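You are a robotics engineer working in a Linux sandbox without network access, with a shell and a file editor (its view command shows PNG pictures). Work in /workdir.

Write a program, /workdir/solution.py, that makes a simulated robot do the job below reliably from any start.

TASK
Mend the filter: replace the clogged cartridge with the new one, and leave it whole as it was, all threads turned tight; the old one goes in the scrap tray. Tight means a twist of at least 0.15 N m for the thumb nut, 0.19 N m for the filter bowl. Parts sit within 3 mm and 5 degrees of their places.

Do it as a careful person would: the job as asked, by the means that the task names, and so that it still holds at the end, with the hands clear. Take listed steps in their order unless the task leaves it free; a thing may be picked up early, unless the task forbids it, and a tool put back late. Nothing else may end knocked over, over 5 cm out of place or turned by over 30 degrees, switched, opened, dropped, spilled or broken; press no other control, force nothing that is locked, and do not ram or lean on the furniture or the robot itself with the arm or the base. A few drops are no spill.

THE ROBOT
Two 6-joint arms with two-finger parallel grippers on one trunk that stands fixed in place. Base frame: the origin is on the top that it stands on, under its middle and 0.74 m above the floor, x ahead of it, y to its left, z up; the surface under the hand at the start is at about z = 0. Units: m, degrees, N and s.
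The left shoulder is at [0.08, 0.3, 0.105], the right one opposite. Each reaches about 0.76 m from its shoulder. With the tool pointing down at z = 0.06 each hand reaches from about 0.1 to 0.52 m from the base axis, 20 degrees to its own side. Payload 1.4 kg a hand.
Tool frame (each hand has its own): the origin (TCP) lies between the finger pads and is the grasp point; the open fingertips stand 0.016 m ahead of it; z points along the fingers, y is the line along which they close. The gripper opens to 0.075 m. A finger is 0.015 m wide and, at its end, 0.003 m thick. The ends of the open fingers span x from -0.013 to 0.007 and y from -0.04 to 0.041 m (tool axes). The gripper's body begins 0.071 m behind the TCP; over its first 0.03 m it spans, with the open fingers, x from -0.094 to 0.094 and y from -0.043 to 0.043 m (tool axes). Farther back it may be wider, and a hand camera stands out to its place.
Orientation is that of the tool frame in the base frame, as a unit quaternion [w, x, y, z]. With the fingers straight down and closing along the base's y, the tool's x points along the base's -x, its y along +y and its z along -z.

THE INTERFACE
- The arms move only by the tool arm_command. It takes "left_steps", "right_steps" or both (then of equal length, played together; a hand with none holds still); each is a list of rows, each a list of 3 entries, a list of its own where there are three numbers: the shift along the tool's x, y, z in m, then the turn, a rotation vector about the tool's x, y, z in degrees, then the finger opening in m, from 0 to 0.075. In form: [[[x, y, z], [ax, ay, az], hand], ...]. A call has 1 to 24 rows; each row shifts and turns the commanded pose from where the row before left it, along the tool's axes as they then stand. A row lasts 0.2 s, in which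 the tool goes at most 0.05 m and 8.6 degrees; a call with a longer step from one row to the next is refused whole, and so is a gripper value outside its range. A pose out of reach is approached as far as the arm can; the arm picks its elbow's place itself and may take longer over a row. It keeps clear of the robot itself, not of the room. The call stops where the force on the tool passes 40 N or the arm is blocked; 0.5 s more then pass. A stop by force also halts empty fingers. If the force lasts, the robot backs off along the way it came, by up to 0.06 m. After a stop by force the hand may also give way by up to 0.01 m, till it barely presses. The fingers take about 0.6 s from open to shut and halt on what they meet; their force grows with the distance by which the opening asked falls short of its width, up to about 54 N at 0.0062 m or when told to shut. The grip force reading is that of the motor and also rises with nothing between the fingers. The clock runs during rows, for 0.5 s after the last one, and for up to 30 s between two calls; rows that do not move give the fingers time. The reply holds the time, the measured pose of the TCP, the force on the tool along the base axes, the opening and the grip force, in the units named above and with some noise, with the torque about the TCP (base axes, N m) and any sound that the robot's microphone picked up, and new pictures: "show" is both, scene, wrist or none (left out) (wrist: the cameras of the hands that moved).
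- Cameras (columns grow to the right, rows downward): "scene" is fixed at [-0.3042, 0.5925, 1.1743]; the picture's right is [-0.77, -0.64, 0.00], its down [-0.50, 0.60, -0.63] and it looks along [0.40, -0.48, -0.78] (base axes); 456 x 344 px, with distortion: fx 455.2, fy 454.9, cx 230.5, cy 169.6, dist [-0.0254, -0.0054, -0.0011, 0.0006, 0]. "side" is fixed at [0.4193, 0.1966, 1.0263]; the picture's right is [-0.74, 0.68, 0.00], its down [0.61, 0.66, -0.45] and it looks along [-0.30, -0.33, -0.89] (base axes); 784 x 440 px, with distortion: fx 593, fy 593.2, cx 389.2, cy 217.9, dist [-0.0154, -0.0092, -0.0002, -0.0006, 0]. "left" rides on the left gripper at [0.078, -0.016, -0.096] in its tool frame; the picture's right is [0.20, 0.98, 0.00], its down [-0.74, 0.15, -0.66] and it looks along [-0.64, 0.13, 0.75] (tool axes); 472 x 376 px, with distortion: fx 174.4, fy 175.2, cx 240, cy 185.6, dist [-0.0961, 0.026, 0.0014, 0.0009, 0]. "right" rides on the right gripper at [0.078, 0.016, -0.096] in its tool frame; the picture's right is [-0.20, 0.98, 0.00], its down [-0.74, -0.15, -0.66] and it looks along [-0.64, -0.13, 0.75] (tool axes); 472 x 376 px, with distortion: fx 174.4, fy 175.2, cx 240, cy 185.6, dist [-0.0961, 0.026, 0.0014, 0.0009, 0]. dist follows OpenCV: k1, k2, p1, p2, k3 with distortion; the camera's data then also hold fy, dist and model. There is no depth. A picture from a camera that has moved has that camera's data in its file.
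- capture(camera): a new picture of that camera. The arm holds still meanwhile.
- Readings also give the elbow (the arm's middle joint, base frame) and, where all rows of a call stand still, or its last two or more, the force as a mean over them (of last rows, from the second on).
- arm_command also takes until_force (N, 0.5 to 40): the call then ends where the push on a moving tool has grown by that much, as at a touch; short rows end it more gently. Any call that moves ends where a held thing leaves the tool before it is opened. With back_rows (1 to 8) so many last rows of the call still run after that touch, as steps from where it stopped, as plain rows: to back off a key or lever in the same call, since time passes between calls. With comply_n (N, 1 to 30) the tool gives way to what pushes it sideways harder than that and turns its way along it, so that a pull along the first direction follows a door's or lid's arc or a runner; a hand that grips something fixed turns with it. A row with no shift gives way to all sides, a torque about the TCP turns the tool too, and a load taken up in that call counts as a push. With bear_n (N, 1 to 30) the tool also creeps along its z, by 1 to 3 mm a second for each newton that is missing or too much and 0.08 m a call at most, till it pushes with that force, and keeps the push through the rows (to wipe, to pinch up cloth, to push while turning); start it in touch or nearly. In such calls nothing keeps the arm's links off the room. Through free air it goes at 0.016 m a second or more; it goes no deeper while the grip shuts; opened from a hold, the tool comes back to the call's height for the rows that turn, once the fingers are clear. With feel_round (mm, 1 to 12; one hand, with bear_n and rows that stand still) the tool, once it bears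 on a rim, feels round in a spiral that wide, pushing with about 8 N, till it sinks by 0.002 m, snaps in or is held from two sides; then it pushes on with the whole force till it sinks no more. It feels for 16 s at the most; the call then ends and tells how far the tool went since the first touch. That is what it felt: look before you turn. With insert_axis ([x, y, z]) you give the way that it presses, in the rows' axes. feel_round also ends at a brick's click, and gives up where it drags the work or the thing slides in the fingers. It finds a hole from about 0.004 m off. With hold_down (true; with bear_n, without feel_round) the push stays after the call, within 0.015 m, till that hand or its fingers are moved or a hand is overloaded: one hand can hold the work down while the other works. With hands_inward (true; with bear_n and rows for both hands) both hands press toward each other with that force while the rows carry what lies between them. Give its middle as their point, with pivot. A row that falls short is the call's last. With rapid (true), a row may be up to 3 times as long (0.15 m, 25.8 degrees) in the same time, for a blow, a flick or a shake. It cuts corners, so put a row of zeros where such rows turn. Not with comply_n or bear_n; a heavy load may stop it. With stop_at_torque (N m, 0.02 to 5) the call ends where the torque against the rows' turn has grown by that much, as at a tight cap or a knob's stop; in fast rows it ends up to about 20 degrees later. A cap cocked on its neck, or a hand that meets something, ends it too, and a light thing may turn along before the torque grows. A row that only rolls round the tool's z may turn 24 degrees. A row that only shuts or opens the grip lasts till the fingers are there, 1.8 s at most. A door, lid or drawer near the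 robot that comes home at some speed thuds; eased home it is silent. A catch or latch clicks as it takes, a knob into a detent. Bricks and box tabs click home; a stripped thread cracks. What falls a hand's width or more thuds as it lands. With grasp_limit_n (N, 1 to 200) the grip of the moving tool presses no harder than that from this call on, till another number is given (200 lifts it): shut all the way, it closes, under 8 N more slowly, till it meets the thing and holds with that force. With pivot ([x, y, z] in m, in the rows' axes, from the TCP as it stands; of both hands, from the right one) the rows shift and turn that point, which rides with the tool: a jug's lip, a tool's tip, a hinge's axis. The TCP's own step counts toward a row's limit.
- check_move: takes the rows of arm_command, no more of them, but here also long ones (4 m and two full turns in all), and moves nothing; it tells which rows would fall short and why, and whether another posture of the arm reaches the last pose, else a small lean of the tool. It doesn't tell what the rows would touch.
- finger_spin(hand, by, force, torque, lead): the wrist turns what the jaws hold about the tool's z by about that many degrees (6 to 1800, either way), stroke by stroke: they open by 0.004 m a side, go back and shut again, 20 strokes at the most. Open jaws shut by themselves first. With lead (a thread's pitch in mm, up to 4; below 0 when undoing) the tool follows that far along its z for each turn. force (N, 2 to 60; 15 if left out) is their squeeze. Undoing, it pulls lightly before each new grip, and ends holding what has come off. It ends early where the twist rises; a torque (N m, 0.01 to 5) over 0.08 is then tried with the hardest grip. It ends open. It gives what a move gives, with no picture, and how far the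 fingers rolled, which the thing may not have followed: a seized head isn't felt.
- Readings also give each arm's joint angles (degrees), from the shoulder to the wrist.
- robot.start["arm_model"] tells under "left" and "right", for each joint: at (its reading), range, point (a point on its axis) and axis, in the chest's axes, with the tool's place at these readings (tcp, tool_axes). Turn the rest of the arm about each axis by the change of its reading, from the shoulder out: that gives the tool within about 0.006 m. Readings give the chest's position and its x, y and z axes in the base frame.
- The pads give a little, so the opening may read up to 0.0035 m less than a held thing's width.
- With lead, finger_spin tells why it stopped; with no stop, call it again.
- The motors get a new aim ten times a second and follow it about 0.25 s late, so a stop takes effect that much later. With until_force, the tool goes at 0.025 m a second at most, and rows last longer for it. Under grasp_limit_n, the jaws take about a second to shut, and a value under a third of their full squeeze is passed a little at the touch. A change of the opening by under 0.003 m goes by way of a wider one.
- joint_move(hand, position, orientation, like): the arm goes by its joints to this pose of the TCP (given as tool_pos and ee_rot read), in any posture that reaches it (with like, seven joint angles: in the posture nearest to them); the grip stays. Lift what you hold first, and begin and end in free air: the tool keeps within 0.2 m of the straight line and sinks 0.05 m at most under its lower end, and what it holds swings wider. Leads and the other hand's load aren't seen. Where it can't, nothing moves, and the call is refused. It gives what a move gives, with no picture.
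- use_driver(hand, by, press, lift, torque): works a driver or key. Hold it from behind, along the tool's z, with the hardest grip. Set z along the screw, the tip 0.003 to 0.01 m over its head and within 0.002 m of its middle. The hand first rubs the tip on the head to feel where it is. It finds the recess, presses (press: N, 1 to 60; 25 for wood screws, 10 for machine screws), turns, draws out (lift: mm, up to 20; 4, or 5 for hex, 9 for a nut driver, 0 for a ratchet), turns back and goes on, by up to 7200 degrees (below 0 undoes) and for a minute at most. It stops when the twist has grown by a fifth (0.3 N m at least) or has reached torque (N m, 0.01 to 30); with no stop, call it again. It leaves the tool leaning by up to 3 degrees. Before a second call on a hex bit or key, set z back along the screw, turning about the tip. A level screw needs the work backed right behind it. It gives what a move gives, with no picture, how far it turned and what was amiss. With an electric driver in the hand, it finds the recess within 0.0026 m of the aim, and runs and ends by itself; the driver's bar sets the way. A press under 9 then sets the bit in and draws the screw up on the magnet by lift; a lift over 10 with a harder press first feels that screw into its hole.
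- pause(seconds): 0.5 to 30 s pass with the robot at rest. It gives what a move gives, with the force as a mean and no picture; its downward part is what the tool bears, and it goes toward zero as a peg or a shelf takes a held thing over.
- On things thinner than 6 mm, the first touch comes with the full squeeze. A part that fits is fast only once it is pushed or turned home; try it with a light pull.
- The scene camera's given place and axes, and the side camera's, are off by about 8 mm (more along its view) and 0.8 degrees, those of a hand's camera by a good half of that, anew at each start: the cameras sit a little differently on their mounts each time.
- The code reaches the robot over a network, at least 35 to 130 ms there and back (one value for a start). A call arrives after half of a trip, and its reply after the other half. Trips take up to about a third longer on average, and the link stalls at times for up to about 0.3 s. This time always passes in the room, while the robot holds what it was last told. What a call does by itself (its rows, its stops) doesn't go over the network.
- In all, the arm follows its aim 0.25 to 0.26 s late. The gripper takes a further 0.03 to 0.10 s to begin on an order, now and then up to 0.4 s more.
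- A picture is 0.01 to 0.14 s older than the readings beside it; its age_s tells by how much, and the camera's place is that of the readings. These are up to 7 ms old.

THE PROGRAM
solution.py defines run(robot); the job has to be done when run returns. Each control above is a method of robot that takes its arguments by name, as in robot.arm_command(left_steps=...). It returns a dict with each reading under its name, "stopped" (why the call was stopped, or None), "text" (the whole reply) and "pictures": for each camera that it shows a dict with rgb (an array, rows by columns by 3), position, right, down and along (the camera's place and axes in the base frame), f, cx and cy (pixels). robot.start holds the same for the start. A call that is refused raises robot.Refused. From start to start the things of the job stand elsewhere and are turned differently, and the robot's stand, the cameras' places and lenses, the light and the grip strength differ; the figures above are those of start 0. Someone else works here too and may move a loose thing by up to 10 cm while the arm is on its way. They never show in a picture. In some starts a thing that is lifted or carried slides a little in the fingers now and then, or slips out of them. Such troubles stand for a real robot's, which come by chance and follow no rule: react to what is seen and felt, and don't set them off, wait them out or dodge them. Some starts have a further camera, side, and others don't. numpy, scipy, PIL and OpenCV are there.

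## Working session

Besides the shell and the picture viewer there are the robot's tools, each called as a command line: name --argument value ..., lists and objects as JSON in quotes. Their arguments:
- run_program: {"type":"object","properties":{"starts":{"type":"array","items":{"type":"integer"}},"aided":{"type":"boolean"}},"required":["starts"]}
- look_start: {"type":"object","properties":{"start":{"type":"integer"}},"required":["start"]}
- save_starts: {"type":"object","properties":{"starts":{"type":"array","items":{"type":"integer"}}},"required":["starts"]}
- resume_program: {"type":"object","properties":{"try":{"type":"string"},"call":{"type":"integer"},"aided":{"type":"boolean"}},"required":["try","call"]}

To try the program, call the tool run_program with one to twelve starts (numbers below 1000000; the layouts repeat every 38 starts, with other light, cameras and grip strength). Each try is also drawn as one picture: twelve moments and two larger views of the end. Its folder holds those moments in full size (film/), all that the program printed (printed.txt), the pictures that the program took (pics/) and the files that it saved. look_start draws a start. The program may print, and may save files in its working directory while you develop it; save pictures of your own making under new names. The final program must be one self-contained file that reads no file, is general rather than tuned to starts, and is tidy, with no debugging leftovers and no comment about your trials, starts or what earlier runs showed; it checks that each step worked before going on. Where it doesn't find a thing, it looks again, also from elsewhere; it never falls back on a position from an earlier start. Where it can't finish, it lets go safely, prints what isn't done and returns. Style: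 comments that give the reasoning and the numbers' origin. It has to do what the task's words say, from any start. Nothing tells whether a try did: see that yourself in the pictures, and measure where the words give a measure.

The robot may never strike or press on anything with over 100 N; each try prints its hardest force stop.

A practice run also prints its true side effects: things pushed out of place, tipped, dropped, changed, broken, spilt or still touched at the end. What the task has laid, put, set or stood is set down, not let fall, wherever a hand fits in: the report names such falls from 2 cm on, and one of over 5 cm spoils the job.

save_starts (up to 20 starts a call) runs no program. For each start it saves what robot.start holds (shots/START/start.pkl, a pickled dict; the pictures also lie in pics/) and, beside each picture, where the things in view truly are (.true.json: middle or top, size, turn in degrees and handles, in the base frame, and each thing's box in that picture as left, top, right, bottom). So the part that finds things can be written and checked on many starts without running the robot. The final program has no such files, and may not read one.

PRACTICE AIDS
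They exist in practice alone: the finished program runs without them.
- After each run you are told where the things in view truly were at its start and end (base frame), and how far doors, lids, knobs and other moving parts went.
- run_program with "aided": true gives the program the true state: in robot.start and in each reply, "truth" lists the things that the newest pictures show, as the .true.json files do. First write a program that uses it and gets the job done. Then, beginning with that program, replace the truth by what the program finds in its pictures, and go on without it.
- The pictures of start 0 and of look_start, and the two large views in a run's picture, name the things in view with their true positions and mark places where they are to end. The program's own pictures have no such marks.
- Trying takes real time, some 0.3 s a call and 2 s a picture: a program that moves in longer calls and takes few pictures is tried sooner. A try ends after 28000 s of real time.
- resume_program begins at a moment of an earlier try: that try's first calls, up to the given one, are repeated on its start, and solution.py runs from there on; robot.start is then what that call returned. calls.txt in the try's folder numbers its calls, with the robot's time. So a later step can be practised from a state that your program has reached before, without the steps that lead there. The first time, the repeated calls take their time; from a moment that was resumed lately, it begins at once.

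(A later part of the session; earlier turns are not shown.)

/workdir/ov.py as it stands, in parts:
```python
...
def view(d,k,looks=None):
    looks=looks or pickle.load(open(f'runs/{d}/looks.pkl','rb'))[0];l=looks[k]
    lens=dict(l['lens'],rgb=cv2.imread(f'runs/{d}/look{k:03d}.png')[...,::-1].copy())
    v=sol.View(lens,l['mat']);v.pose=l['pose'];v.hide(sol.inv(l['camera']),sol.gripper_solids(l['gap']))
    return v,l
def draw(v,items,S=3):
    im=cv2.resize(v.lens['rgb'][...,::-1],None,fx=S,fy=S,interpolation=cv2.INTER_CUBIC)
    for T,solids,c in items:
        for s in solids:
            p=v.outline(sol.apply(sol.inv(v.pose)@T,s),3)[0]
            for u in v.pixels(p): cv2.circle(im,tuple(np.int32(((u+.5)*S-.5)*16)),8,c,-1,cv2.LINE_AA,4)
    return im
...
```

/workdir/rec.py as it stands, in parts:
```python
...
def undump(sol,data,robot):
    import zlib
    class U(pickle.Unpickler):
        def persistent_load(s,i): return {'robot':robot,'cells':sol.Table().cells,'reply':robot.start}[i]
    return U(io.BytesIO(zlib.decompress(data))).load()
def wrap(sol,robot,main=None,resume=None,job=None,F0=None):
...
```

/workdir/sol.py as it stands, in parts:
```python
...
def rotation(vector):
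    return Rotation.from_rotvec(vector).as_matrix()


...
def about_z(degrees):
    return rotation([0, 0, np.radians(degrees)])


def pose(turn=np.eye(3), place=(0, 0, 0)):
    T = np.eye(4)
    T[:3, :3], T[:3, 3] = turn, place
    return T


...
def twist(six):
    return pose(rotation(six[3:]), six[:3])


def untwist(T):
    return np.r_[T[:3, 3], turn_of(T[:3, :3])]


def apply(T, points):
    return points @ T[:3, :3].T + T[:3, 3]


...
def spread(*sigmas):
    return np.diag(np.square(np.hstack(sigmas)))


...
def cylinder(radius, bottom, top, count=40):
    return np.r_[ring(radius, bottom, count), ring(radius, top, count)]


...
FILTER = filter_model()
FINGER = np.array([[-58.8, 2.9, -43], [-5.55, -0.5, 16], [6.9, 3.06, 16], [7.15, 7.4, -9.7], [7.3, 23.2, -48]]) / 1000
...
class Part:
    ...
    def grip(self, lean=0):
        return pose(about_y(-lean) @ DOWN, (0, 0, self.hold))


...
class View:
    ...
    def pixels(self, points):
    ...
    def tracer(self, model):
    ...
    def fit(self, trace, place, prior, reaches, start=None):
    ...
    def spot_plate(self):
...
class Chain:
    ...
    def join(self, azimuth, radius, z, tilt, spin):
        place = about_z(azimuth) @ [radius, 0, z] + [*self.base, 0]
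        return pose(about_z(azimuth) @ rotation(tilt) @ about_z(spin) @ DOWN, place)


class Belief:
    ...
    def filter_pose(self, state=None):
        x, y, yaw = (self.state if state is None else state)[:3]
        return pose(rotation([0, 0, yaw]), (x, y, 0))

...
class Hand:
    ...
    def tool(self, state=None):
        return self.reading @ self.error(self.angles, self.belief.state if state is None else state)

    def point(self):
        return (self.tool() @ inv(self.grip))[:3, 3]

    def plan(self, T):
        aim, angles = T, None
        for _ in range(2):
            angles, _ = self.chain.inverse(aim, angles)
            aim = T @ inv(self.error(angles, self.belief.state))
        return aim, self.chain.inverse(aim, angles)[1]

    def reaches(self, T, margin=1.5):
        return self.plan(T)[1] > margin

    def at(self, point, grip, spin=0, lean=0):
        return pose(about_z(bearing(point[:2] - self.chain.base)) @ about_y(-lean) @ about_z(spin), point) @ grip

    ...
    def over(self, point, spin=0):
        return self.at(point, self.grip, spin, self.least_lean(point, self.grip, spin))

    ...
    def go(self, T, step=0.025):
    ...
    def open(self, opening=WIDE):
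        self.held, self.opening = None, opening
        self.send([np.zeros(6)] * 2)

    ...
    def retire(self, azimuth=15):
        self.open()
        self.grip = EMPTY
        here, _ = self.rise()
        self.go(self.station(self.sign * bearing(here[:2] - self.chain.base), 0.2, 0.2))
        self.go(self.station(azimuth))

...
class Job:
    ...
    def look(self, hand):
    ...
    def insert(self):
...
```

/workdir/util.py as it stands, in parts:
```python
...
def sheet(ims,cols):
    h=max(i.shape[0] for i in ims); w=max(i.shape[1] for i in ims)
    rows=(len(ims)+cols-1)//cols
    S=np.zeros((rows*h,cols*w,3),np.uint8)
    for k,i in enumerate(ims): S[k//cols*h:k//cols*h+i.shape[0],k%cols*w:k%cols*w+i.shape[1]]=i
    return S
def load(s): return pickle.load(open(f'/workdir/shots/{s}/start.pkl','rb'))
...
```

View /workdir/runs/022_start9/film.png

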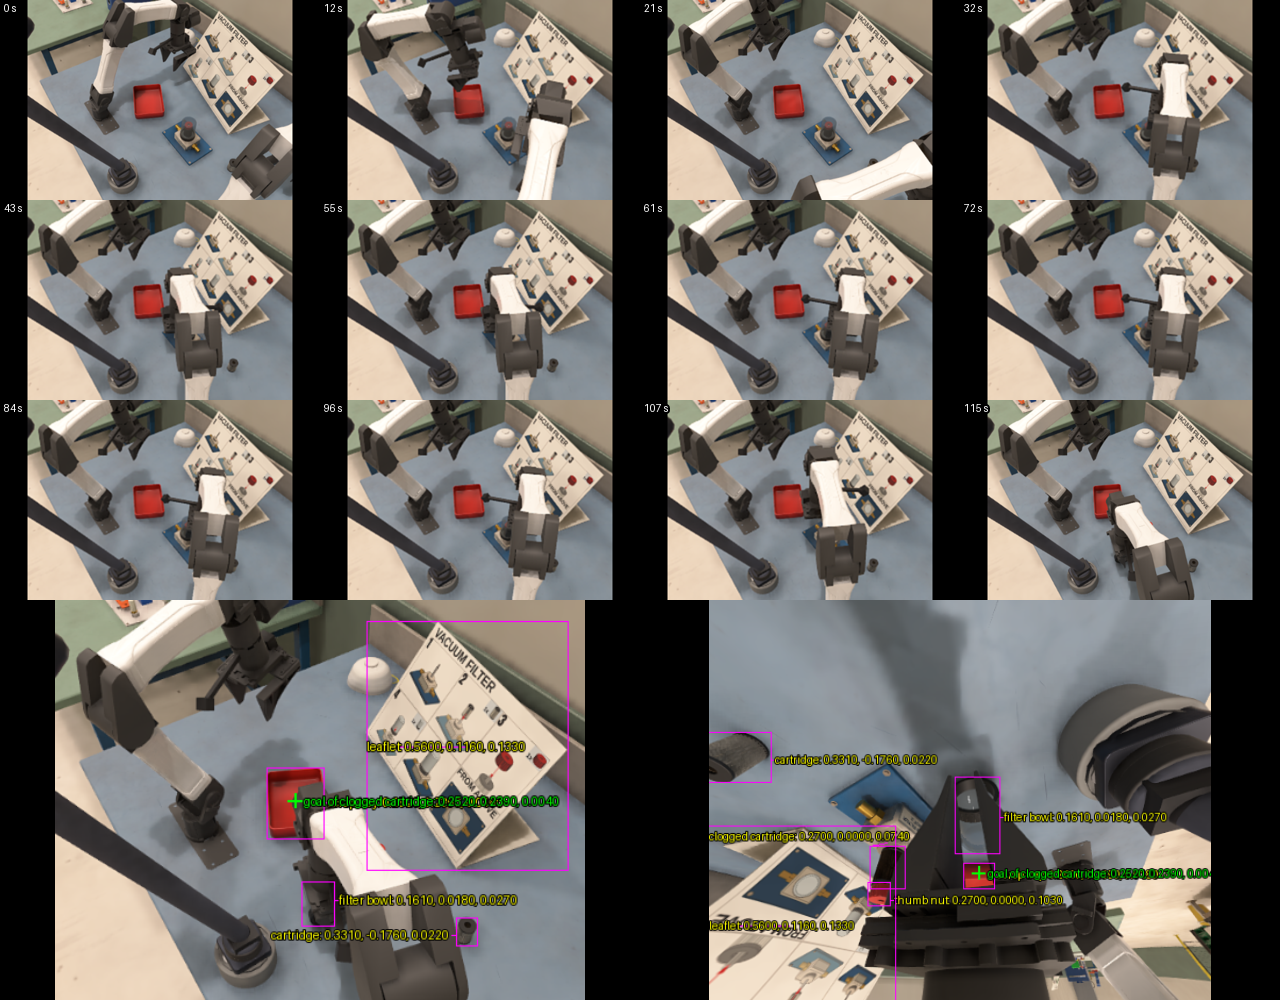

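```bash
cd /workdir && cat > q3.py <<'EOF'
import pickle,numpy as np,sys,glob
sys.path.insert(0,'.');import sol,rec
from sol import *
np.set_printoptions(suppress=True,precision=1,linewidth=200)
N={'bowl':('filter bowl',.042),'thumb nut':('thumb nut',.007),'new cartridge':('cartridge',.022),'clogged cartridge':('clogged cartridge',.022)}
for d in sorted(glob.glob('runs/%s_*'%sys.argv[1])):
    looks=pickle.load(open(d+'/looks.pkl','rb'))[0];out={}
    for k,l in enumerate(looks):
        if l['held'] and l['F0'] is not None:
            n,h=N[l['held']];t=[t for t in l['truth'] if t['name']==n]
            if not t: continue
            t=t[0];T=l['tool']@inv(l['grip']);c=apply(T,np.array([0,0,h]))-[*l['state'][:2],0]
            e=l['tool'][:3,:3].T@(c-(np.array(t['centre'])-l['F0']))*1000
            ct=l['tool'][:3,:3].T@(np.array(t['centre'])-l['F0']+[*l['state'][:2],0]-l['tool'][:3,3])*1000
            out.setdefault(l['held'][:3],[]).append('%d:(%.0f,%.0f|%.0f,%.0f t%.0f/%.0f)'%(k,ct[0],ct[2],e[0],e[2],t.get('tilt',0),np.degrees(np.arccos(min(1,T[2,2])))))
    print(d[9:])
    for n,o in out.items(): print('   ',n,' '.join(o))
EOF
python q3.py 022
```

```text
start1
    bow 5:(-2,14|3,-4 t6/6) 6:(-3,13|3,-4 t0/0) 36:(-2,13|2,-3 t0/1) 37:(-2,13|3,-3 t1/1) 38:(-1,13|1,-4 t1/0) 39:(1,14|-1,-3 t0/2)
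    thu 10:(-1,11|1,2 t5/5) 11:(-0,13|0,0 t1/1) 29:(1,13|-0,-0 t1/1) 30:(1,10|-0,3 t1/0) 31:(0,13|-0,2 t0/1)
    clo 15:(2,16|1,-1 t0/1) 16:(2,17|1,-1 t1/0)
    new 23:(2,16|1,-1 t1/1) 24:(3,14|0,1 t1/0)
start10
    bow 5:(-1,14|2,-5 t6/4) 6:(-0,13|1,-6 t2/0) 33:(-1,12|2,-5 t0/2) 34:(0,10|0,-4 t1/0) 35:(1,11|-0,-4 t1/0) 36:(-2,14|2,-3 t0/1)
    thu 10:(-1,16|1,-1 t1/0) 11:(-0,16|0,-0 t1/1) 26:(-2,12|2,0 t0/0) 27:(0,11|-0,2 t0/0) 28:(-2,14|2,0 t0/1)
    clo 15:(2,17|1,-0 t0/3) 16:(2,16|1,-0 t2/2)
    new 20:(1,17|1,0 t0/0) 21:(0,18|1,-1 t1/0)
start2
    bow 5:(1,13|0,-3 t9/8) 6:(1,14|-0,-6 t2/1)
    thu 10:(1,13|-1,4 t2/1) 11:(2,13|-1,3 t1/0)
    clo 15:(5,16|0,-0 t8/10) 16:(6,16|-1,-1 t2/1)
start21
start3
    bow 5:(-1,13|2,-3 t13/13) 6:(-1,15|2,-4 t2/1) 35:(-3,11|2,-2 t0/1) 36:(-0,13|-0,-5 t2/2) 37:(-1,13|0,-5 t1/0) 38:(0,13|0,-2 t0/0)
    thu 10:(2,13|-1,2 t2/4) 11:(1,13|-1,2 t1/0) 27:(-0,12|-1,1 t0/0) 28:(1,11|-2,2 t1/1) 29:(1,11|-2,2 t0/1) 30:(-3,12|2,-0 t0/1)
    clo 15:(2,18|1,-0 t0/1) 16:(2,18|1,-1 t0/1)
    new 20:(1,17|1,-0 t0/1) 21:(3,16|-0,1 t0/0) 22:(3,16|-0,1 t0/0)
start36
    bow 5:(2,16|-1,-3 t8/5) 6:(2,18|-1,-7 t3/0)
    thu 10:(-0,15|0,2 t0/0) 11:(-0,15|0,2 t0/0) 26:(-1,12|2,1 t0/1) 27:(1,11|-0,2 t1/1) 28:(-2,14|2,1 t0/1)
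    clo 15:(2,17|-0,2 t2/5) 16:(2,17|1,1 t3/1)
    new 20:(2,16|0,0 t1/0) 21:(2,15|-0,1 t1/0)
start4
    bow 5:(-1,11|1,-3 t2/1) 6:(-0,10|1,-3 t2/0) 35:(-1,13|1,-3 t0/1) 36:(-2,12|2,-4 t0/0) 37:(-1,13|1,-4 t1/0) 38:(3,13|-2,0 t0/2)
    thu 10:(-1,13|1,1 t3/3) 11:(-1,12|0,2 t1/1) 27:(-1,13|1,-0 t0/0) 28:(-2,12|1,2 t1/1) 29:(-2,12|1,1 t2/1) 30:(-0,14|0,1 t0/1)
    clo 15:(1,19|2,-1 t0/1) 16:(2,19|1,-1 t0/1)
    new 20:(-1,16|2,0 t0/1) 21:(1,16|1,-0 t1/0) 22:(0,16|1,-0 t1/0)
start5
    bow 5:(-0,11|1,-3 t9/8) 6:(-0,11|2,-3 t1/0)
    thu 10:(1,15|-1,0 t3/2) 11:(1,15|-0,1 t2/1)
    clo 15:(3,18|0,1 t0/1) 16:(2,18|1,1 t1/1)
start6
    bow 5:(-1,14|2,-4 t4/3) 6:(-1,14|2,-6 t1/0) 36:(-3,14|3,-5 t0/2) 37:(0,12|-0,-4 t2/0) 38:(-0,12|0,-4 t2/0) 39:(0,12|-0,-4 t2/0) 40:(0,12|-0,-4 t2/0) 41:(-0,13|1,-3 t0/1)
    thu 10:(-3,16|3,-3 t1/1) 11:(-2,15|1,-1 t1/1) 29:(0,13|-0,0 t0/0) 30:(2,11|-1,2 t0/0) 31:(-1,12|1,1 t0/1)
    clo 15:(1,14|2,1 t5/5) 16:(2,14|1,1 t0/0)
    new 20:(4,17|-1,-1 t0/1) 21:(3,15|-0,1 t1/0) 22:(3,15|-0,0 t1/0) 23:(3,15|0,1 t2/0) 24:(3,15|-0,0 t1/0)
start7
    bow 5:(1,15|0,-5 t4/2) 6:(1,15|0,-5 t3/0)
    thu 10:(1,12|-1,3 t1/0) 11:(0,12|-1,3 t1/0)
    clo 15:(3,20|1,1 t1/1) 16:(3,20|1,0 t2/0)
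    new 20:(9,24|1,2 t0/1) 21:(11,27|-1,1 t2/1) 22:(12,27|-1,1 t4/0)
start8
    bow 5:(-2,13|3,-5 t3/3) 6:(-2,14|2,-5 t1/0)
    thu 10:(-1,15|1,-0 t0/0) 11:(-1,14|1,1 t1/0) 27:(-3,11|3,0 t0/0) 28:(-1,11|1,1 t1/1) 29:(-2,11|1,1 t1/0) 30:(-1,11|0,1 t1/1) 31:(-0,15|0,1 t0/1)
    clo 15:(2,16|1,-0 t1/1) 16:(1,17|1,-1 t0/0)
    new 20:(1,19|3,-1 t0/0) 21:(3,18|1,1 t0/1) 22:(2,18|1,-0 t1/0)
start9
    bow 5:(-0,16|1,-6 t6/4)
```

```bash
cd /workdir && for s in 5 8 36; do echo == $s; sed '/^Traceback/,$d' runs/022_start$s/trace.txt | grep -E 'SIGHT|LOOK' | tail -14 | cut -c1-150; done; echo == 21;  grep -E 'SIGHT|LOOK|truth' runs/022_start21/trace.txt | cut -c1-200
```

```text
== 5
   LOOK 41 fixed fi:0.83/333 p [-29.4 -55.1 102.6]  
   SIGHT new cartridge None ['0.10', '0.11', '0.09']
   LOOK 42 fixed fi:0.81/213 p [ 90.6 266.9 206.5]  
   SIGHT new cartridge None ['0.93', '0.33', '0.19', '0.19']
   LOOK 43 fixed fi:0.91/236 p [  24.9 -139.   201.2]  
   SIGHT new cartridge None ['0.16', '0.26', '0.16', '0.36']
   LOOK 44 fixed fi:1.00/101 p [  64.9 -249.7  202. ]  
   SIGHT new cartridge None ['0.43', '0.31', '0.28', '0.27']
   LOOK 45 NOFIX fi:0.00/0 p [113.  384.5 217.8]  
   SIGHT new cartridge None ['0.15', '0.20', '0.00']
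   LOOK 46 fixed fi:0.92/152 p [  0.6 191.3 191.7]  
   SIGHT new cartridge [-147.6  -71.1   -0. ] ['1.00', '0.23', '0.85', '0.24']
   LOOK 47 fixed fi:0.82/337 p [-28.  -54.5 104.6]  
   SIGHT new cartridge None ['0.13', '0.16', '0.08']
== 8
   LOOK 37 fixed fi:0.90/180 p [-150.    81.4  139.1]  
   SIGHT bowl None ['0.45', '0.32']
   LOOK 38 fixed fi:0.93/148 p [-78.  185.3 203.3]  
   SIGHT bowl [-148.4   82.7    0. ] ['0.66', '0.28', '0.38', '0.39']
   LOOK 39 fixed fi:0.91/181 p [-149.1   83.   139.3]  
   SIGHT bowl None ['0.45', '0.15']
   LOOK 40 fixed fi:0.95/150 p [-77.6 186.  204.1]  
   SIGHT bowl [-148.5   82.6    0. ] ['0.66', '0.35', '0.36', '0.37']
   LOOK 41 fixed fi:0.91/180 p [-150.    82.7  139.1]  
   SIGHT bowl None ['0.45', '0.21', '0.22']
   LOOK 42 fixed fi:0.94/151 p [-78.5 185.9 204.4]  
   SIGHT bowl [-148.3   82.7    0. ] ['0.62', '0.28', '0.53', '0.21']
   LOOK 43 fixed fi:0.90/178 p [-150.4   83.5  139. ]  
   SIGHT bowl None ['0.47', '0.27']
== 36
   LOOK 34 fixed fi:0.78/304 p [-135.4   74.4  139.1]  
   SIGHT bowl None ['0.45', '0.35', '0.26']
   LOOK 35 fixed fi:0.90/258 p [-77.2   9.7 204.5]  
   SIGHT bowl [-136.   75.    0.] ['0.57', '0.17', '0.29', '0.28']
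   LOOK 36 fixed fi:0.79/307 p [-134.7   74.3  139.2]  
   SIGHT bowl None ['0.46', '0.18', '0.31']
   LOOK 37 fixed fi:0.90/258 p [-77.2  13.2 204.7]  
   SIGHT bowl [-136.    75.1    0. ] ['0.56', '0.39', '0.35', '0.31']
   LOOK 38 fixed fi:0.79/305 p [-134.3   75.4  138.9]  
   SIGHT bowl None ['0.48', '0.31', '0.31']
   LOOK 39 fixed fi:0.90/257 p [-75.9  12.2 202.9]  
   SIGHT bowl [-135.9   75.1    0. ] ['0.53', '0.25', '0.32', '0.23']
   LOOK 40 fixed fi:0.79/309 p [-134.5   74.7  139.3]  
   SIGHT bowl None ['0.49', '0.27', '0.32']
== 21
   LOOK 0 NOFIX fi:0.03/177 fi:0.03/168 fi:0.02/186 fi:0.07/131 fi:0.02/186 fi:0.02/178 p [ -8.  243.1 204.6]  
      truth new [90. -8.  0.] y-130 t0.0 nut [ 0.  0. 96.] y-90 t0.0 bowl [ 0.  0. 42.] y-90 t0.0 old [ 0.  0. 52.] y-90 t0.0
   LOOK 1 NOFIX fi:0.00/0 p [  -8.5 -447.6  203.1]  
      truth new [90. -8.  0.] y-130 t0.0 nut [ 0.  0. 96.] y-90 t0.0 bowl [ 0.  0. 42.] y-90 t0.0 old [ 0.  0. 52.] y-90 t0.0
   SIGHT new cartridge None ['0.55', '0.04', '0.39', '0.46']
   SIGHT new cartridge [ 90.  -15.3   0. ] ['0.02', '0.06', '0.00', '0.97']
   SIGHT new cartridge None ['0.02', '0.13', '0.10']
   SIGHT new cartridge None ['0.19', '0.26', '0.08', '0.18']
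   SIGHT new cartridge [91.3 -9.   0. ] ['1.00', '0.19', '0.29', '0.22']
   SIGHT new cartridge [81.2  1.8  0. ] ['0.92', '0.43', '0.18', '0.26']
   LOOK 2 NOFIX fi:0.15/289 fi:0.03/307 fi:0.28/310 fi:0.28/310 fi:0.06/301 fi:0.22/294 p [ -0.9   1.5 139.4]  
      truth new [90. -8.  0.] y-130 t0.0 nut [ 0.  0. 96.] y-90 t0.0 bowl [ 0.  0. 42.] y-90 t0.0 old [ 0.  0. 52.] y-90 t0.0
   LOOK 3 NOFIX fi:0.08/287 fi:0.04/309 fi:0.29/308 fi:0.28/309 fi:0.05/300 fi:0.22/295 p [ -0.8   1.5 139.4]  
      truth new [90. -8.  0.] y-130 t0.0 nut [ 0.  0. 96.] y-90 t0.0 bowl [ 0.  0. 42.] y-90 t0.0 old [ 0.  0. 52.] y-90 t0.0
   LOOK 4 NOFIX fi:0.07/292 fi:0.03/309 fi:0.29/310 fi:0.29/309 fi:0.07/304 fi:0.24/309 p [ 0.3  0.9 96.8]  
      truth new [90. -8.  0.] y-130 t0.0 nut [ 0.  0. 96.] y-90 t0.0 bowl [ 0.  0. 42.] y-90 t0.0 old [ 0.  0. 52.] y-90 t0.0
   LOOK 5 NOFIX fi:0.06/293 fi:0.03/312 fi:0.28/312 fi:0.28/312 fi:0.07/305 fi:0.23/303 p [ 0.3  1.  96.7]  
      truth new [90. -8.  0.] y-130 t0.0 nut [ 0.  0. 96.] y-90 t0.0 bowl [ 0.  0. 42.] y-90 t0.0 old [ 0.  0. 52.] y-90 t0.0
   LOOK 6 NOFIX fi:0.08/291 fi:0.04/308 fi:0.28/314 fi:0.27/315 fi:0.05/308 fi:0.23/303 p [ 0.4  1.  96.7]  
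      truth new [90. -8.  0.] y-130 t0.0 nut [ 0.  0. 96.] y-90 t0.0 bowl [ 0.  0. 42.] y-90 t0.0 old [ 0.  0. 52.] y-90 t0.0
   LOOK 7 NOFIX fi:0.07/292 fi:0.03/312 fi:0.28/312 fi:0.28/313 fi:0.08/304 fi:0.24/303 p [ 0.4  1.  96.6]  
      truth new [90. -8.  0.] y-130 t0.0 nut [ 0.  0. 96.] y-90 t0.0 bowl [ 0.  0. 42.] y-90 t0.0 old [ 0.  0. 52.] y-90 t0.0
```

```bash
cd /workdir && cat > q4.py <<'EOF'
import pickle,numpy as np,sys,cv2
sys.path.insert(0,'.');import sol,ov
from sol import *
ims=[]
for d,k in (('022_start8',37),('022_start8',38),('022_start36',34),('022_start1',5),('022_start1',36),('022_start1',38),('022_start4',33),('022_start4',34)):
    v,l=ov.view(d,k)
    t=[t for t in l['truth'] if t['name']=='filter bowl'][0]
    if l['held']: T=l['tool']@inv(l['grip']);T[:3,3]=np.array(t['centre'])-l['F0']+[*l['state'][:2],0]-.042*T[:3,2]
    else: T=pose(place=np.array(t['centre'])-l['F0']+[*l['state'][:2],-.042])
    im=ov.draw(v,[(T,[cylinder(.0275,0,.012)],(0,255,255))],4)
    c=np.int32(v.pixels(apply(inv(v.pose)@T,np.array([0,0,.03])))*4)+300
    im=cv2.copyMakeBorder(im,300,300,300,300,cv2.BORDER_CONSTANT)
    ims.append(cv2.convertScaleAbs(im[c[1]-220:c[1]+220,c[0]-220:c[0]+220],alpha=1.4))
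cv2.imwrite('view/ov.png',np.vstack([np.hstack(ims[:4]),np.hstack(ims[4:])]))
EOF
python q4.py
```

```text
(no output)
```

View /workdir/view/ov.png

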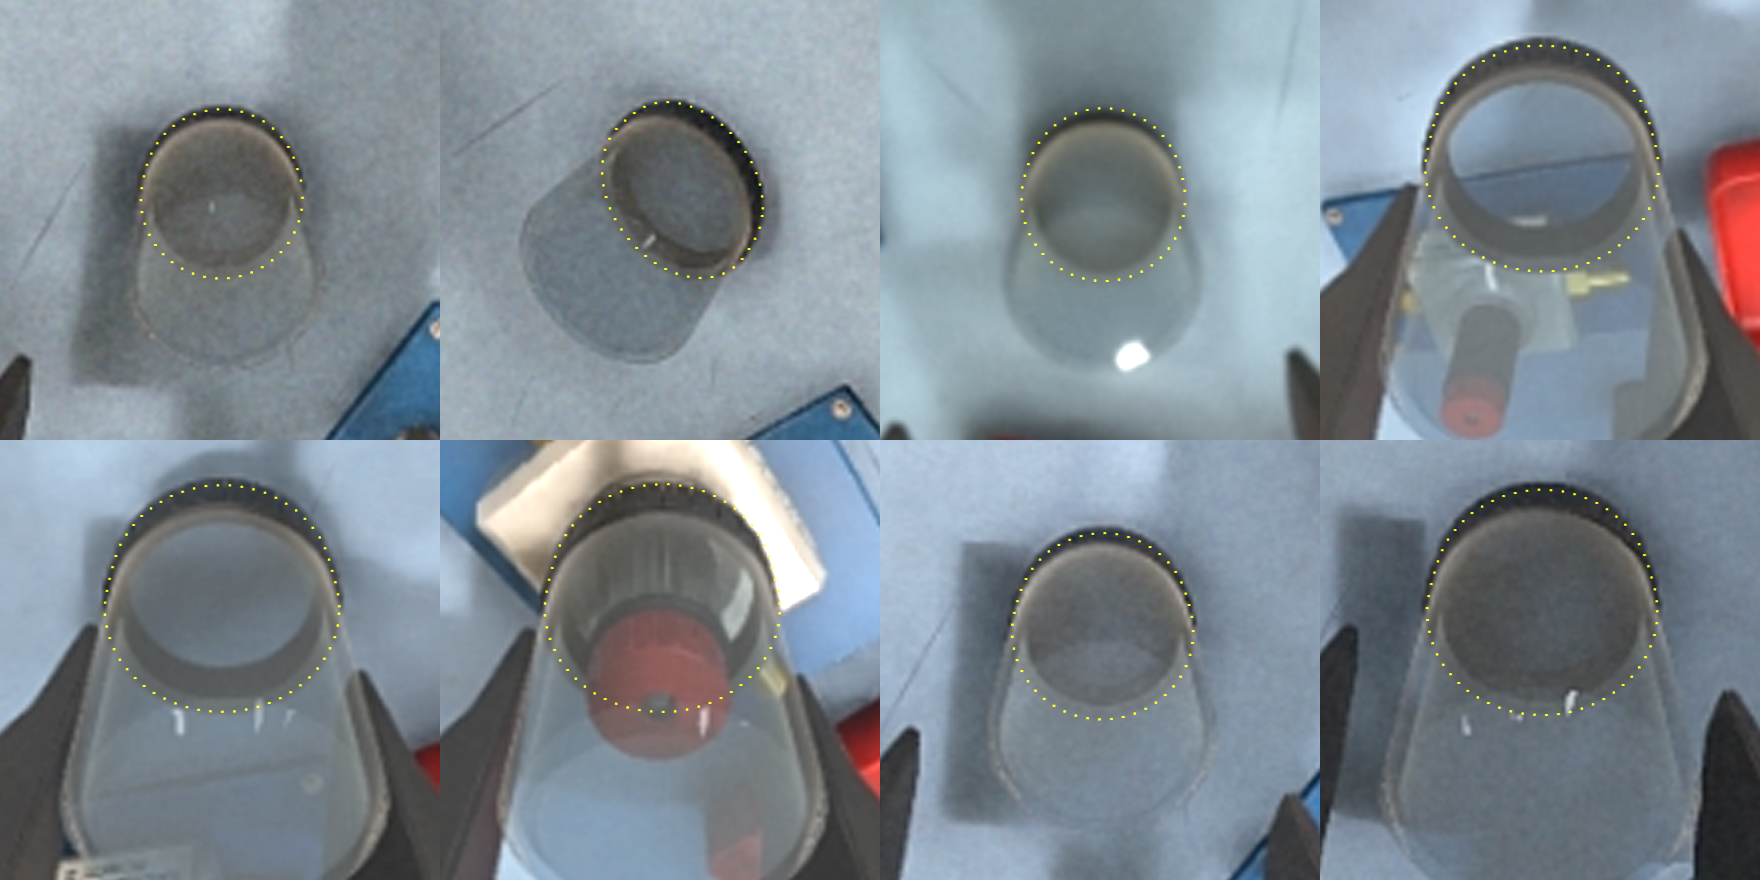

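```bash
cd /workdir && ls runs/022_start21/pics | head -12; cat > q5.py <<'EOF'
import pickle,numpy as np,sys,cv2,glob
sys.path.insert(0,'.');import sol,ov,util
from sol import *
ims=[cv2.imread(f) for f in ['runs/022_start5/look047.png','runs/022_start5/look046.png']+sorted(glob.glob('runs/022_start21/pics/*left.png'))[1:3]+sorted(glob.glob('runs/022_start21/pics/*right.png'))[1:2]+['runs/022_start21/look002.png']]
cv2.imwrite('view/ov.png',util.sheet(ims,3))
EOF
python q5.py; grep -n 'insert>pick>travel' runs/022_start5/trace.txt | tail -3 | cut -c1-160; tail -1 runs/022_start21/trace.txt
```

```text
000_left.json
000_left.png
000_right.json
000_right.png
000_scene.json
000_scene.png
000_side.json
000_side.png
012_left.json
012_left.png
014_right.json
014_right.png
518:565.1 l insert>pick>travel>go n5 p [ 83.5 220.4 137.8] sp-21 lag [76.9 34.9 -2.7] -7.3 F [-1  0  1] tz -0.00 op 74.8 0  
519:566.9 l insert>pick>travel>go n6 p [-41.2 163.5 123.1] sp28 lag [ 85.7  13.2 -18.1] -7.2 F [ 1 -3  1] tz -0.10 op 74.8 0  
520:569.6 l insert>pick>travel>go n9 p [-28.2 -53.8 105. ] sp82 lag [118.   16.4 -36.8] -6.7 F [ 0 10 -4] tz -0.06 op 74.8 0  
state [236.  102.3] [86.8 -0.  -0.  -0.  -0.  -0.  -0. ] [ 0.   0.   0.   0.9 -0.2  0.1]
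```

View /workdir/view/ov.png

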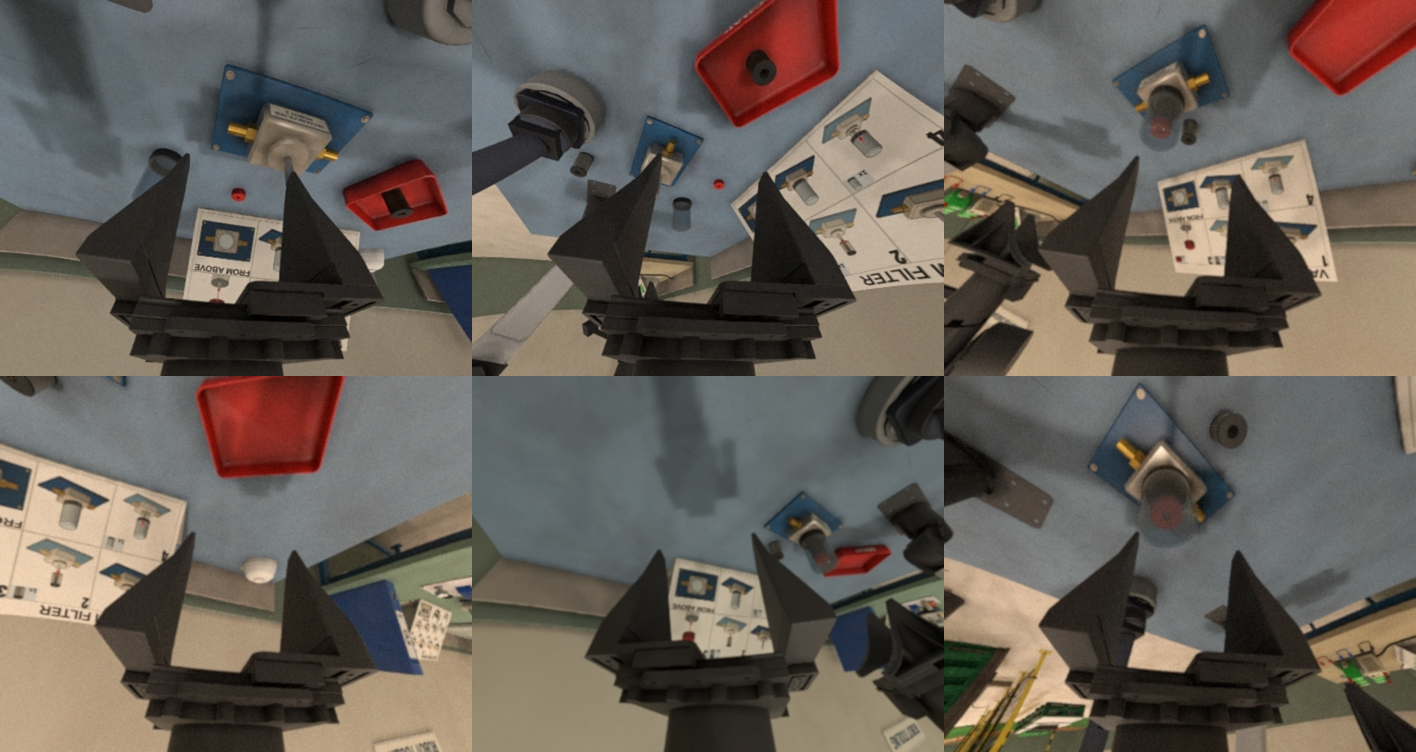

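```bash
cd /workdir && cat > q6.py <<'EOF'
import pickle,numpy as np,sys,cv2,glob,types
sys.path.insert(0,'.');import sol,ov,util,rec
from sol import *
np.set_printoptions(suppress=True,precision=1,linewidth=200)
v,l=ov.view('022_start21',2)
j=rec.undump(sol,l['job'],types.SimpleNamespace(start=None));h=j.hands[0]
print(v.spot_plate(),l['state'][:3],np.sqrt(np.diag(j.belief.cov))[:3]*1000)
s,x,y,yaw=v.spot_plate()
F=pose(rotation([0,0,yaw]),(x,y,0));base=inv(F)@h.tool()
f=v.fit(v.tracer(FILTER),lambda x:inv(base@twist(x)@h.camera),spread([.02]*3,[.1]*3),(8,5,3,2,2))
print(f.quality,f.count,f.x[:3]*1000,np.degrees(f.x[3:]))
T=base@twist(f.x);true=pose(about_z(90),l['F0'])@T
e=untwist(inv(h.reading)@true);print('true-read',e[:3]*1000,np.degrees(e[3:]))
e=untwist(inv(h.tool())@true);print('true-model',e[:3]*1000,np.degrees(e[3:]))
m=inv(h.reading)@pose(Rotation.from_matrix(np.array([l['lens'][k] for k in('right','down','along')]).T).as_matrix(),l['lens']['position'])
e=untwist(inv(m)@h.camera);print('cam',e[:3]*1000,np.degrees(e[3:]))
im=ov.draw(v,[(j.belief.filter_pose(),[s for s,c in FILTER if c],(0,0,255)),(h.tool()@inv(T),[s for s,c in FILTER if c],(0,255,0))],2)
for sg in (-1,1):
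    c=(FINGER+[0,h.gap/2,0])*[1,sg,1]
    for u in v.pixels(apply(inv(h.camera),c)): cv2.circle(im,tuple(np.int32(u*2+.5)),2,(0,255,255),-1)
cv2.imwrite('view/ov.png',im)
EOF
python q6.py
```

```text
(np.float32(0.35083532), np.float64(0.228), np.float64(0.13600000000000056), np.float64(1.5707963267948966)) [0.2 0.1 1.5] [10.4  3.8 35.6]
0.78587145 318 [  4.2 -16.7  -3.5] [-6.1 -0.5 -1.6]
true-read [-22.8   9.2  -4.9] [-6.3 -0.3 -1.6]
true-model [-21.5   9.7  -3.8] [-6.1 -0.5 -1.6]
cam [-2.5 -3.8  3.1] [ 0.3 -0.3 -0.4]
```

View /workdir/view/ov.png

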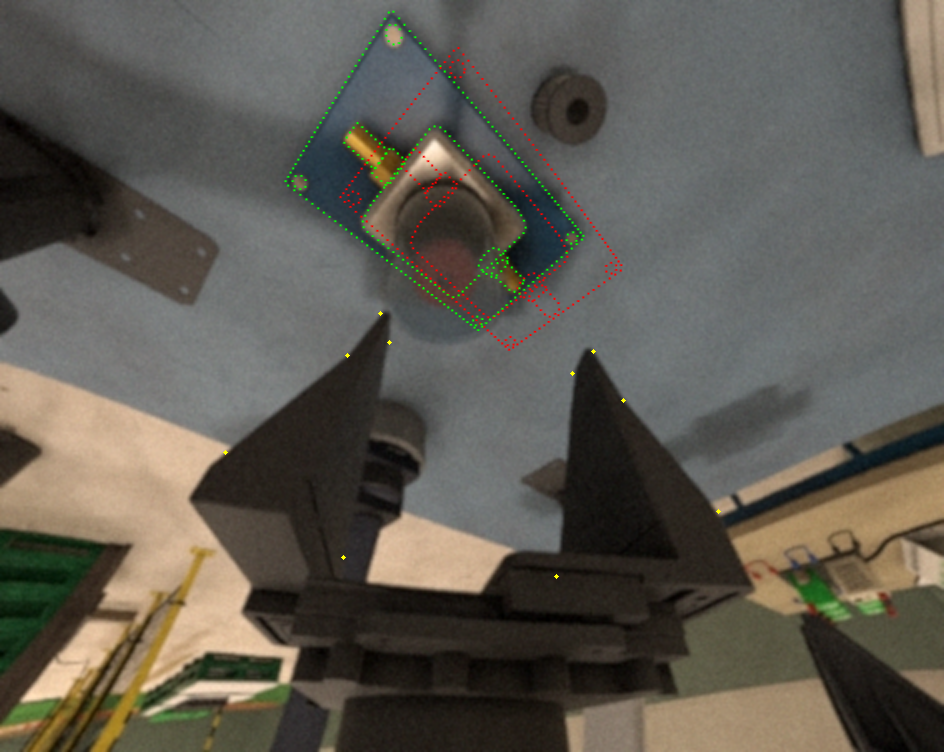

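```bash
cd /workdir && cat > solution.py <<'EOF'
import sys;sys.path.insert(0,'/workdir')
import sol,rec,numpy as np,time
from sol import *
def main(j):
    L,R=j.hands
    for h in j.hands: h.retire(15)
    def chk(h,Ts,show=False):
        aims=[h.plan(T)[0] for T in Ts]
        rows=[untwist(inv(a)@b) for a,b in zip([h.aim]+aims,aims)]
        r=j.robot.check_move(**{h.side+'_steps':[[list(map(float,x[:3])),list(map(float,np.degrees(x[3:]))),0.06] for x in rows]})
        if show: print({k:v for k,v in r.items() if k!='truth'})
        return r['text']
    p=np.array([.147,-.226,0]);g=j.new.grip(10)
    chk(R,[R.at(p+[0,0,.14],g,60),R.at(p,g,60)],True)
    p2=np.array([.3,-.226,0]);chk(R,[R.at(p2+[0,0,.14],g,60),R.at(p2,g,60)],True)
    for name,p in (('s2',p),('s5',np.array([.022,-.121,0])),('s7',np.array([.142,-.194,0]))):
      for h in j.hands:
        for lean in (-10,0,10,30):
            out=[]
            for spin in (-90,-60,-30,0,30,60,90):
                g=j.new.grip(lean)
                if not h.reaches(h.at(p,g,spin)): out.append('-');continue
                t=chk(h,[h.at(p+[0,0,.08],g,spin),h.at(p,g,spin)]);sol.say(name,h.side,lean,spin,t);out.append('x' if 'short' in t and 'no row' not in t.lower() else 'o')
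            sol.say('RES',name,h.side,lean,' '.join(out))
    print(L.chain.limits)
def run(robot): rec.wrap(sol,robot,main)
EOF
```

```text
(no output)
```

run_program --starts '[5]' --aided true

```text
start 5: the program ran to its end; ended at 27 s after 132 calls; force stops 0; side effects: none; picture: runs/023_start5/film.png
truly, at the start (base frame, m): cartridge middle [0.022, -0.121, 0.022], turned 113.0 degrees; thumb nut middle [0.17, -0.05, 0.103], turned -90.0 degrees; filter bowl middle [0.17, -0.05, 0.084], turned -90.0 degrees; clogged cartridge middle [0.17, -0.05, 0.074], turned -90.0 degrees; scrap top [0.233, 0.195, 0.004], turned -116.0 degrees; leaflet middle [0.498, 0.072, 0.133], turned -87.0 degrees; scrap tray middle [0.233, 0.195, 0.018], turned -116.0 degrees; dust mask middle [0.55, 0.45, 0.032], turned -70.0 degrees
truly, at the end (base frame, m): cartridge middle [0.022, -0.121, 0.022], turned 113.0 degrees; thumb nut middle [0.17, -0.05, 0.103], turned -90.0 degrees; filter bowl middle [0.17, -0.05, 0.084], turned -90.0 degrees; clogged cartridge middle [0.17, -0.05, 0.074], turned -90.0 degrees; scrap top [0.233, 0.195, 0.004], turned -116.0 degrees; scrap tray middle [0.233, 0.195, 0.018], turned -116.0 degrees; dust mask middle [0.55, 0.45, 0.032], turned -70.0 degrees; leaflet middle [0.498, 0.072, 0.133], turned -87.0 degrees
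{'stopped': None, 'text': 'right hand would fall short: row 1, 2 (row 1: joint 4 at its end (1 is at the shoulder); short by 0.112 m and 88.0 degrees; no clear posture reaches the last pose from here)', 'right hand would fall short': 'row 1, 2 (row 1: joint 4 at its end (1 is at the shoulder); short by 0.112 m and 88.0 degrees; no clear posture reaches the last pose from here)', 'pictures': {}}
{'stopped': None, 'text': 'every row is in reach', 'every row is in reach': '', 'pictures': {}}
[[-148.  173.]
 [ -88.  118.]
 [   2.  175.]
 [ -88.   88.]
 [   2.  178.]
 [-118.  118.]]
cpu 3 clock 10 looks 0
```

```bash
cd /workdir && grep RES runs/023_start5/trace.txt; grep -v RES runs/023_start5/trace.txt | grep '^s[257]' | cut -d' ' -f5- | sed 's/[0-9.]\+/N/g' | sort | uniq -c | sort -rn | cut -c1-420 | head; grep -n '111.5\|112\.' runs/022_start9/calls.txt
```

```text
RES s2 left -10 - - - - - - -
RES s2 left 0 - - - - - - -
RES s2 left 10 - - - - - - -
RES s2 left 30 - x x x x x -
RES s2 right -10 x x x x x x x
RES s2 right 0 x x o x x x x
RES s2 right 10 x x o x x x x
RES s2 right 30 x x x x x x x
RES s5 left -10 x x - - - x x
RES s5 left 0 x x x x x x x
RES s5 left 10 x o o x x x x
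RES s5 left 30 x o o x x x x
RES s5 right -10 x x x x x x x
RES s5 right 0 x x x x x x x
RES s5 right 10 x x x x x x x
RES s5 right 30 x o o x x x x
RES s7 left -10 - - - - - - -
RES s7 left 0 - - - - - - -
RES s7 left 10 - - x x x - -
RES s7 left 30 - o o o o o -
RES s7 right -10 x x x x o x x
RES s7 right 0 o o o x x x x
RES s7 right 10 x o o x x x x
RES s7 right 30 x x o x x x x
     20 every row is in reach
     13 right hand would fall short: row N (row N: joint N at its end (N is at the shoulder); short by N m and N degrees; another posture of the arm reaches the last pose)
     12 right hand would fall short: row N (row N: the arm would meet the robot's body; short by N m and N degrees; no clear posture reaches the last pose from here; it does with the tool turned by [-N, N, N] degrees about the base axes)
     12 left hand would fall short: row N, N (row N: joint N at its end (N is at the shoulder); short by N m and N degrees; another posture of the arm reaches the last pose)
     10 right hand would fall short: row N, N (row N: joint N at its end (N is at the shoulder); short by N m and N degrees; another posture of the arm reaches the last pose)
      8 right hand would fall short: row N (row N: the arm would meet the robot's body; short by N m and N degrees; no clear posture reaches the last pose from here; it does with the tool turned by [-N, N, -N] degrees about the base axes)
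      5 right hand would fall short: row N, N (row N: joint N at its end (N is at the shoulder); short by N m and N degrees; no clear posture reaches the last pose from here; it does with the tool turned by [-N, N, N] degrees about the base axes)
      4 right hand would fall short: row N (row N: the arm would meet the robot's body; short by N m and N degrees; no clear posture reaches the last pose from here)
      4 left hand would fall short: row N, N (row N: the arm would meet the robot's body; short by N m and N degrees; another posture of the arm reaches the last pose)
      3 right hand would fall short: row N, N (row N: joint N at its end (N is at the shoulder); short by N m and N degrees; no clear posture reaches the last pose from here; it does with the tool turned by [N, -N, N] degrees about the base axes)
80:80 111.5 s arm_command
81:81 112.2 s arm_command
```

```bash
cd /workdir && cat > solution.py <<'EOF'
import sys;sys.path.insert(0,'/workdir')
import sol,rec,numpy as np,time
from sol import *
def main(j):
    h=j.fitter;p=h.point()*[1,1,0]
    j.robot.pause(seconds=3);j.look(h)
    try:
        for z in (0.12,0.10,0.08,0.065,0.05,0.04,0.03,0.02,0.01):
            h.go(h.over(p+[0,0,z],0),0.01);j.look(h)
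    except Mishap as e:
        sol.say(h.reply['text'][:400]);h.held=None
        j.look(h);j.robot.pause(seconds=2);j.look(h)
def run(robot): rec.wrap(sol,robot,main,resume=('022_start9',5))
EOF
```

```text
(no output)
```

resume_program --try "022_start9" --call 81 --aided true

```text
start 9: the program ran to its end; ended at 134 s after 20 calls; force stops 0; side effects: vf bowl is still touched; picture: runs/024_start9/film.png
truly, at the start (base frame, m): cartridge middle [0.331, -0.176, 0.022], turned -61.0 degrees; thumb nut middle [0.27, 0.0, 0.103], turned -90.0 degrees; filter bowl middle [0.27, 0.0, 0.084], turned -90.0 degrees; clogged cartridge middle [0.27, 0.0, 0.074], turned -90.0 degrees; scrap top [0.252, 0.239, 0.004], turned -118.0 degrees; scrap tray middle [0.252, 0.239, 0.018], turned -118.0 degrees; leaflet middle [0.56, 0.116, 0.133], turned -103.0 degrees; dust mask middle [0.65, 0.5, 0.032], turned -70.0 degrees
truly, at the end (base frame, m): cartridge middle [0.331, -0.176, 0.022], turned -61.0 degrees; thumb nut middle [0.27, 0.0, 0.103], turned -90.0 degrees; filter bowl middle [0.132, -0.071, 0.048], turned -52.0 degrees; clogged cartridge middle [0.27, 0.0, 0.074], turned -90.0 degrees; scrap top [0.252, 0.239, 0.004], turned -118.0 degrees; scrap tray middle [0.252, 0.239, 0.018], turned -118.0 degrees; leaflet middle [0.56, 0.116, 0.133], turned -103.0 degrees
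cpu 2 clock 134 looks 10
```

```bash
cd /workdir && grep -v 'snap' runs/024_start9/trace.txt | sed 's/truth new.*bowl/bowl/; s/ old \[.*//; s/fixed fi.* p / p /' | cut -c1-250
```

```text
   LOOK 0  p [-140.6  -73.2  145.2] held [ 3.  -0.4 51.1 -2.7]
      bowl [-140.  -74.  138.] y-54 t6.0
118.2 r go n3 p [-139.5  -72.5  124.1] sp0 lag [ 0.6 -0.1  4.1] 0.1 F [0 0 2] tz -0.06 op 51.2 35  
   LOOK 1  p [-140.   -72.6  124.3] held [ 3.  -0.3 51.1 -2.6]
      bowl [-139.  -71.  117.] y-55 t3.0
120.3 r go n3 p [-139.7  -72.2  102.4] sp-0 lag [0.5 0.6 2.4] 0.2 F [0 0 0] tz -0.02 op 50.9 34  
   LOOK 2  p [-140.5  -73.2  101.4] held [ 3.9 -0.1 51.8 -3.2]
      bowl [-139.  -72.   95.] y-52 t2.0
122.2 r go n2 p [-140.   -72.2   82.3] sp-0 lag [0.4 0.9 2.3] 0.2 F [-1  0  1] tz -0.02 op 50.9 33  
   LOOK 3  p [-140.5  -72.6   83.2] held [ 4.2 -0.1 51.1 -3.4]
      bowl [-138.  -71.   76.] y-52 t2.0
124.1 r go n2 p [-141.2  -72.5   68. ] sp-0 lag [-0.9  0.5  2.9] -0.0 F [2 4 2] tz 0.05 op 50.9 34  
   LOOK 4  p [-140.9  -73.2   67.8] held [ 4.3  0.  50.8 -3.4]
      bowl [-139.  -72.   61.] y-52 t2.0
126.0 r go n2 p [-140.3  -72.4   53.8] sp-0 lag [0.1 0.4 3.8] 0.3 F [0 1 1] tz -0.02 op 50.9 34  
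   LOOK 5  p [-140.6  -72.2   53.8] held [ 4.3 -0.  50.9 -3.2]
      bowl [-138.  -71.   47.] y-52 t3.0
127.6 r go n1 p [-140.8  -72.3   44.5] sp-0 lag [-0.5  0.3  4.5] 0.2 F [0 0 0] tz 0.02 op 50.9 34  
   LOOK 6  p [-140.9  -73.2   44.2] held [ 4.3 -0.  50.8 -3.1]
      bowl [-139.  -72.   37.] y-52 t3.0
129.5 r go n2 p [-140.7  -71.4   33.1] sp-0 lag [-0.6  1.1  3.1] -0.0 F [-1 -1  0] tz -0.00 op 50.9 33  
   LOOK 7  p [-140.8  -72.1   33.4] held [ 4.3  0.  50.9 -3. ]
      bowl [-138.  -71.   26.] y-52 t3.0
131.4 r go n2 p [-141.1  -71.7   23.7] sp-0 lag [-0.8  0.9  3.8] 0.1 F [1 3 1] tz 0.01 op 50.9 33  
   LOOK 8  p [-141.1  -72.    24.1] held [ 4.3  0.  50.8 -2.9]
      bowl [-138.  -71.   16.] y-52 t3.0
133.2 r go n2 p [-140.1  -72.1   13.3] sp-0 lag [0.2 0.6 3.3] 0.1 F [0 0 2] tz -0.03 op 50.9 34  
   LOOK 9  p [-140.8  -72.6   14.1] held [ 4.7 -0.  50.3 -3.1]
      bowl [-138.  -71.    6.] y-52 t3.0
state [270.    0.1] [89.8 -0.1  0.1  0.  -2.  -2.3 -1.6] [ 0.   0.3  0.2  0.3 -0.4  1. ]
```

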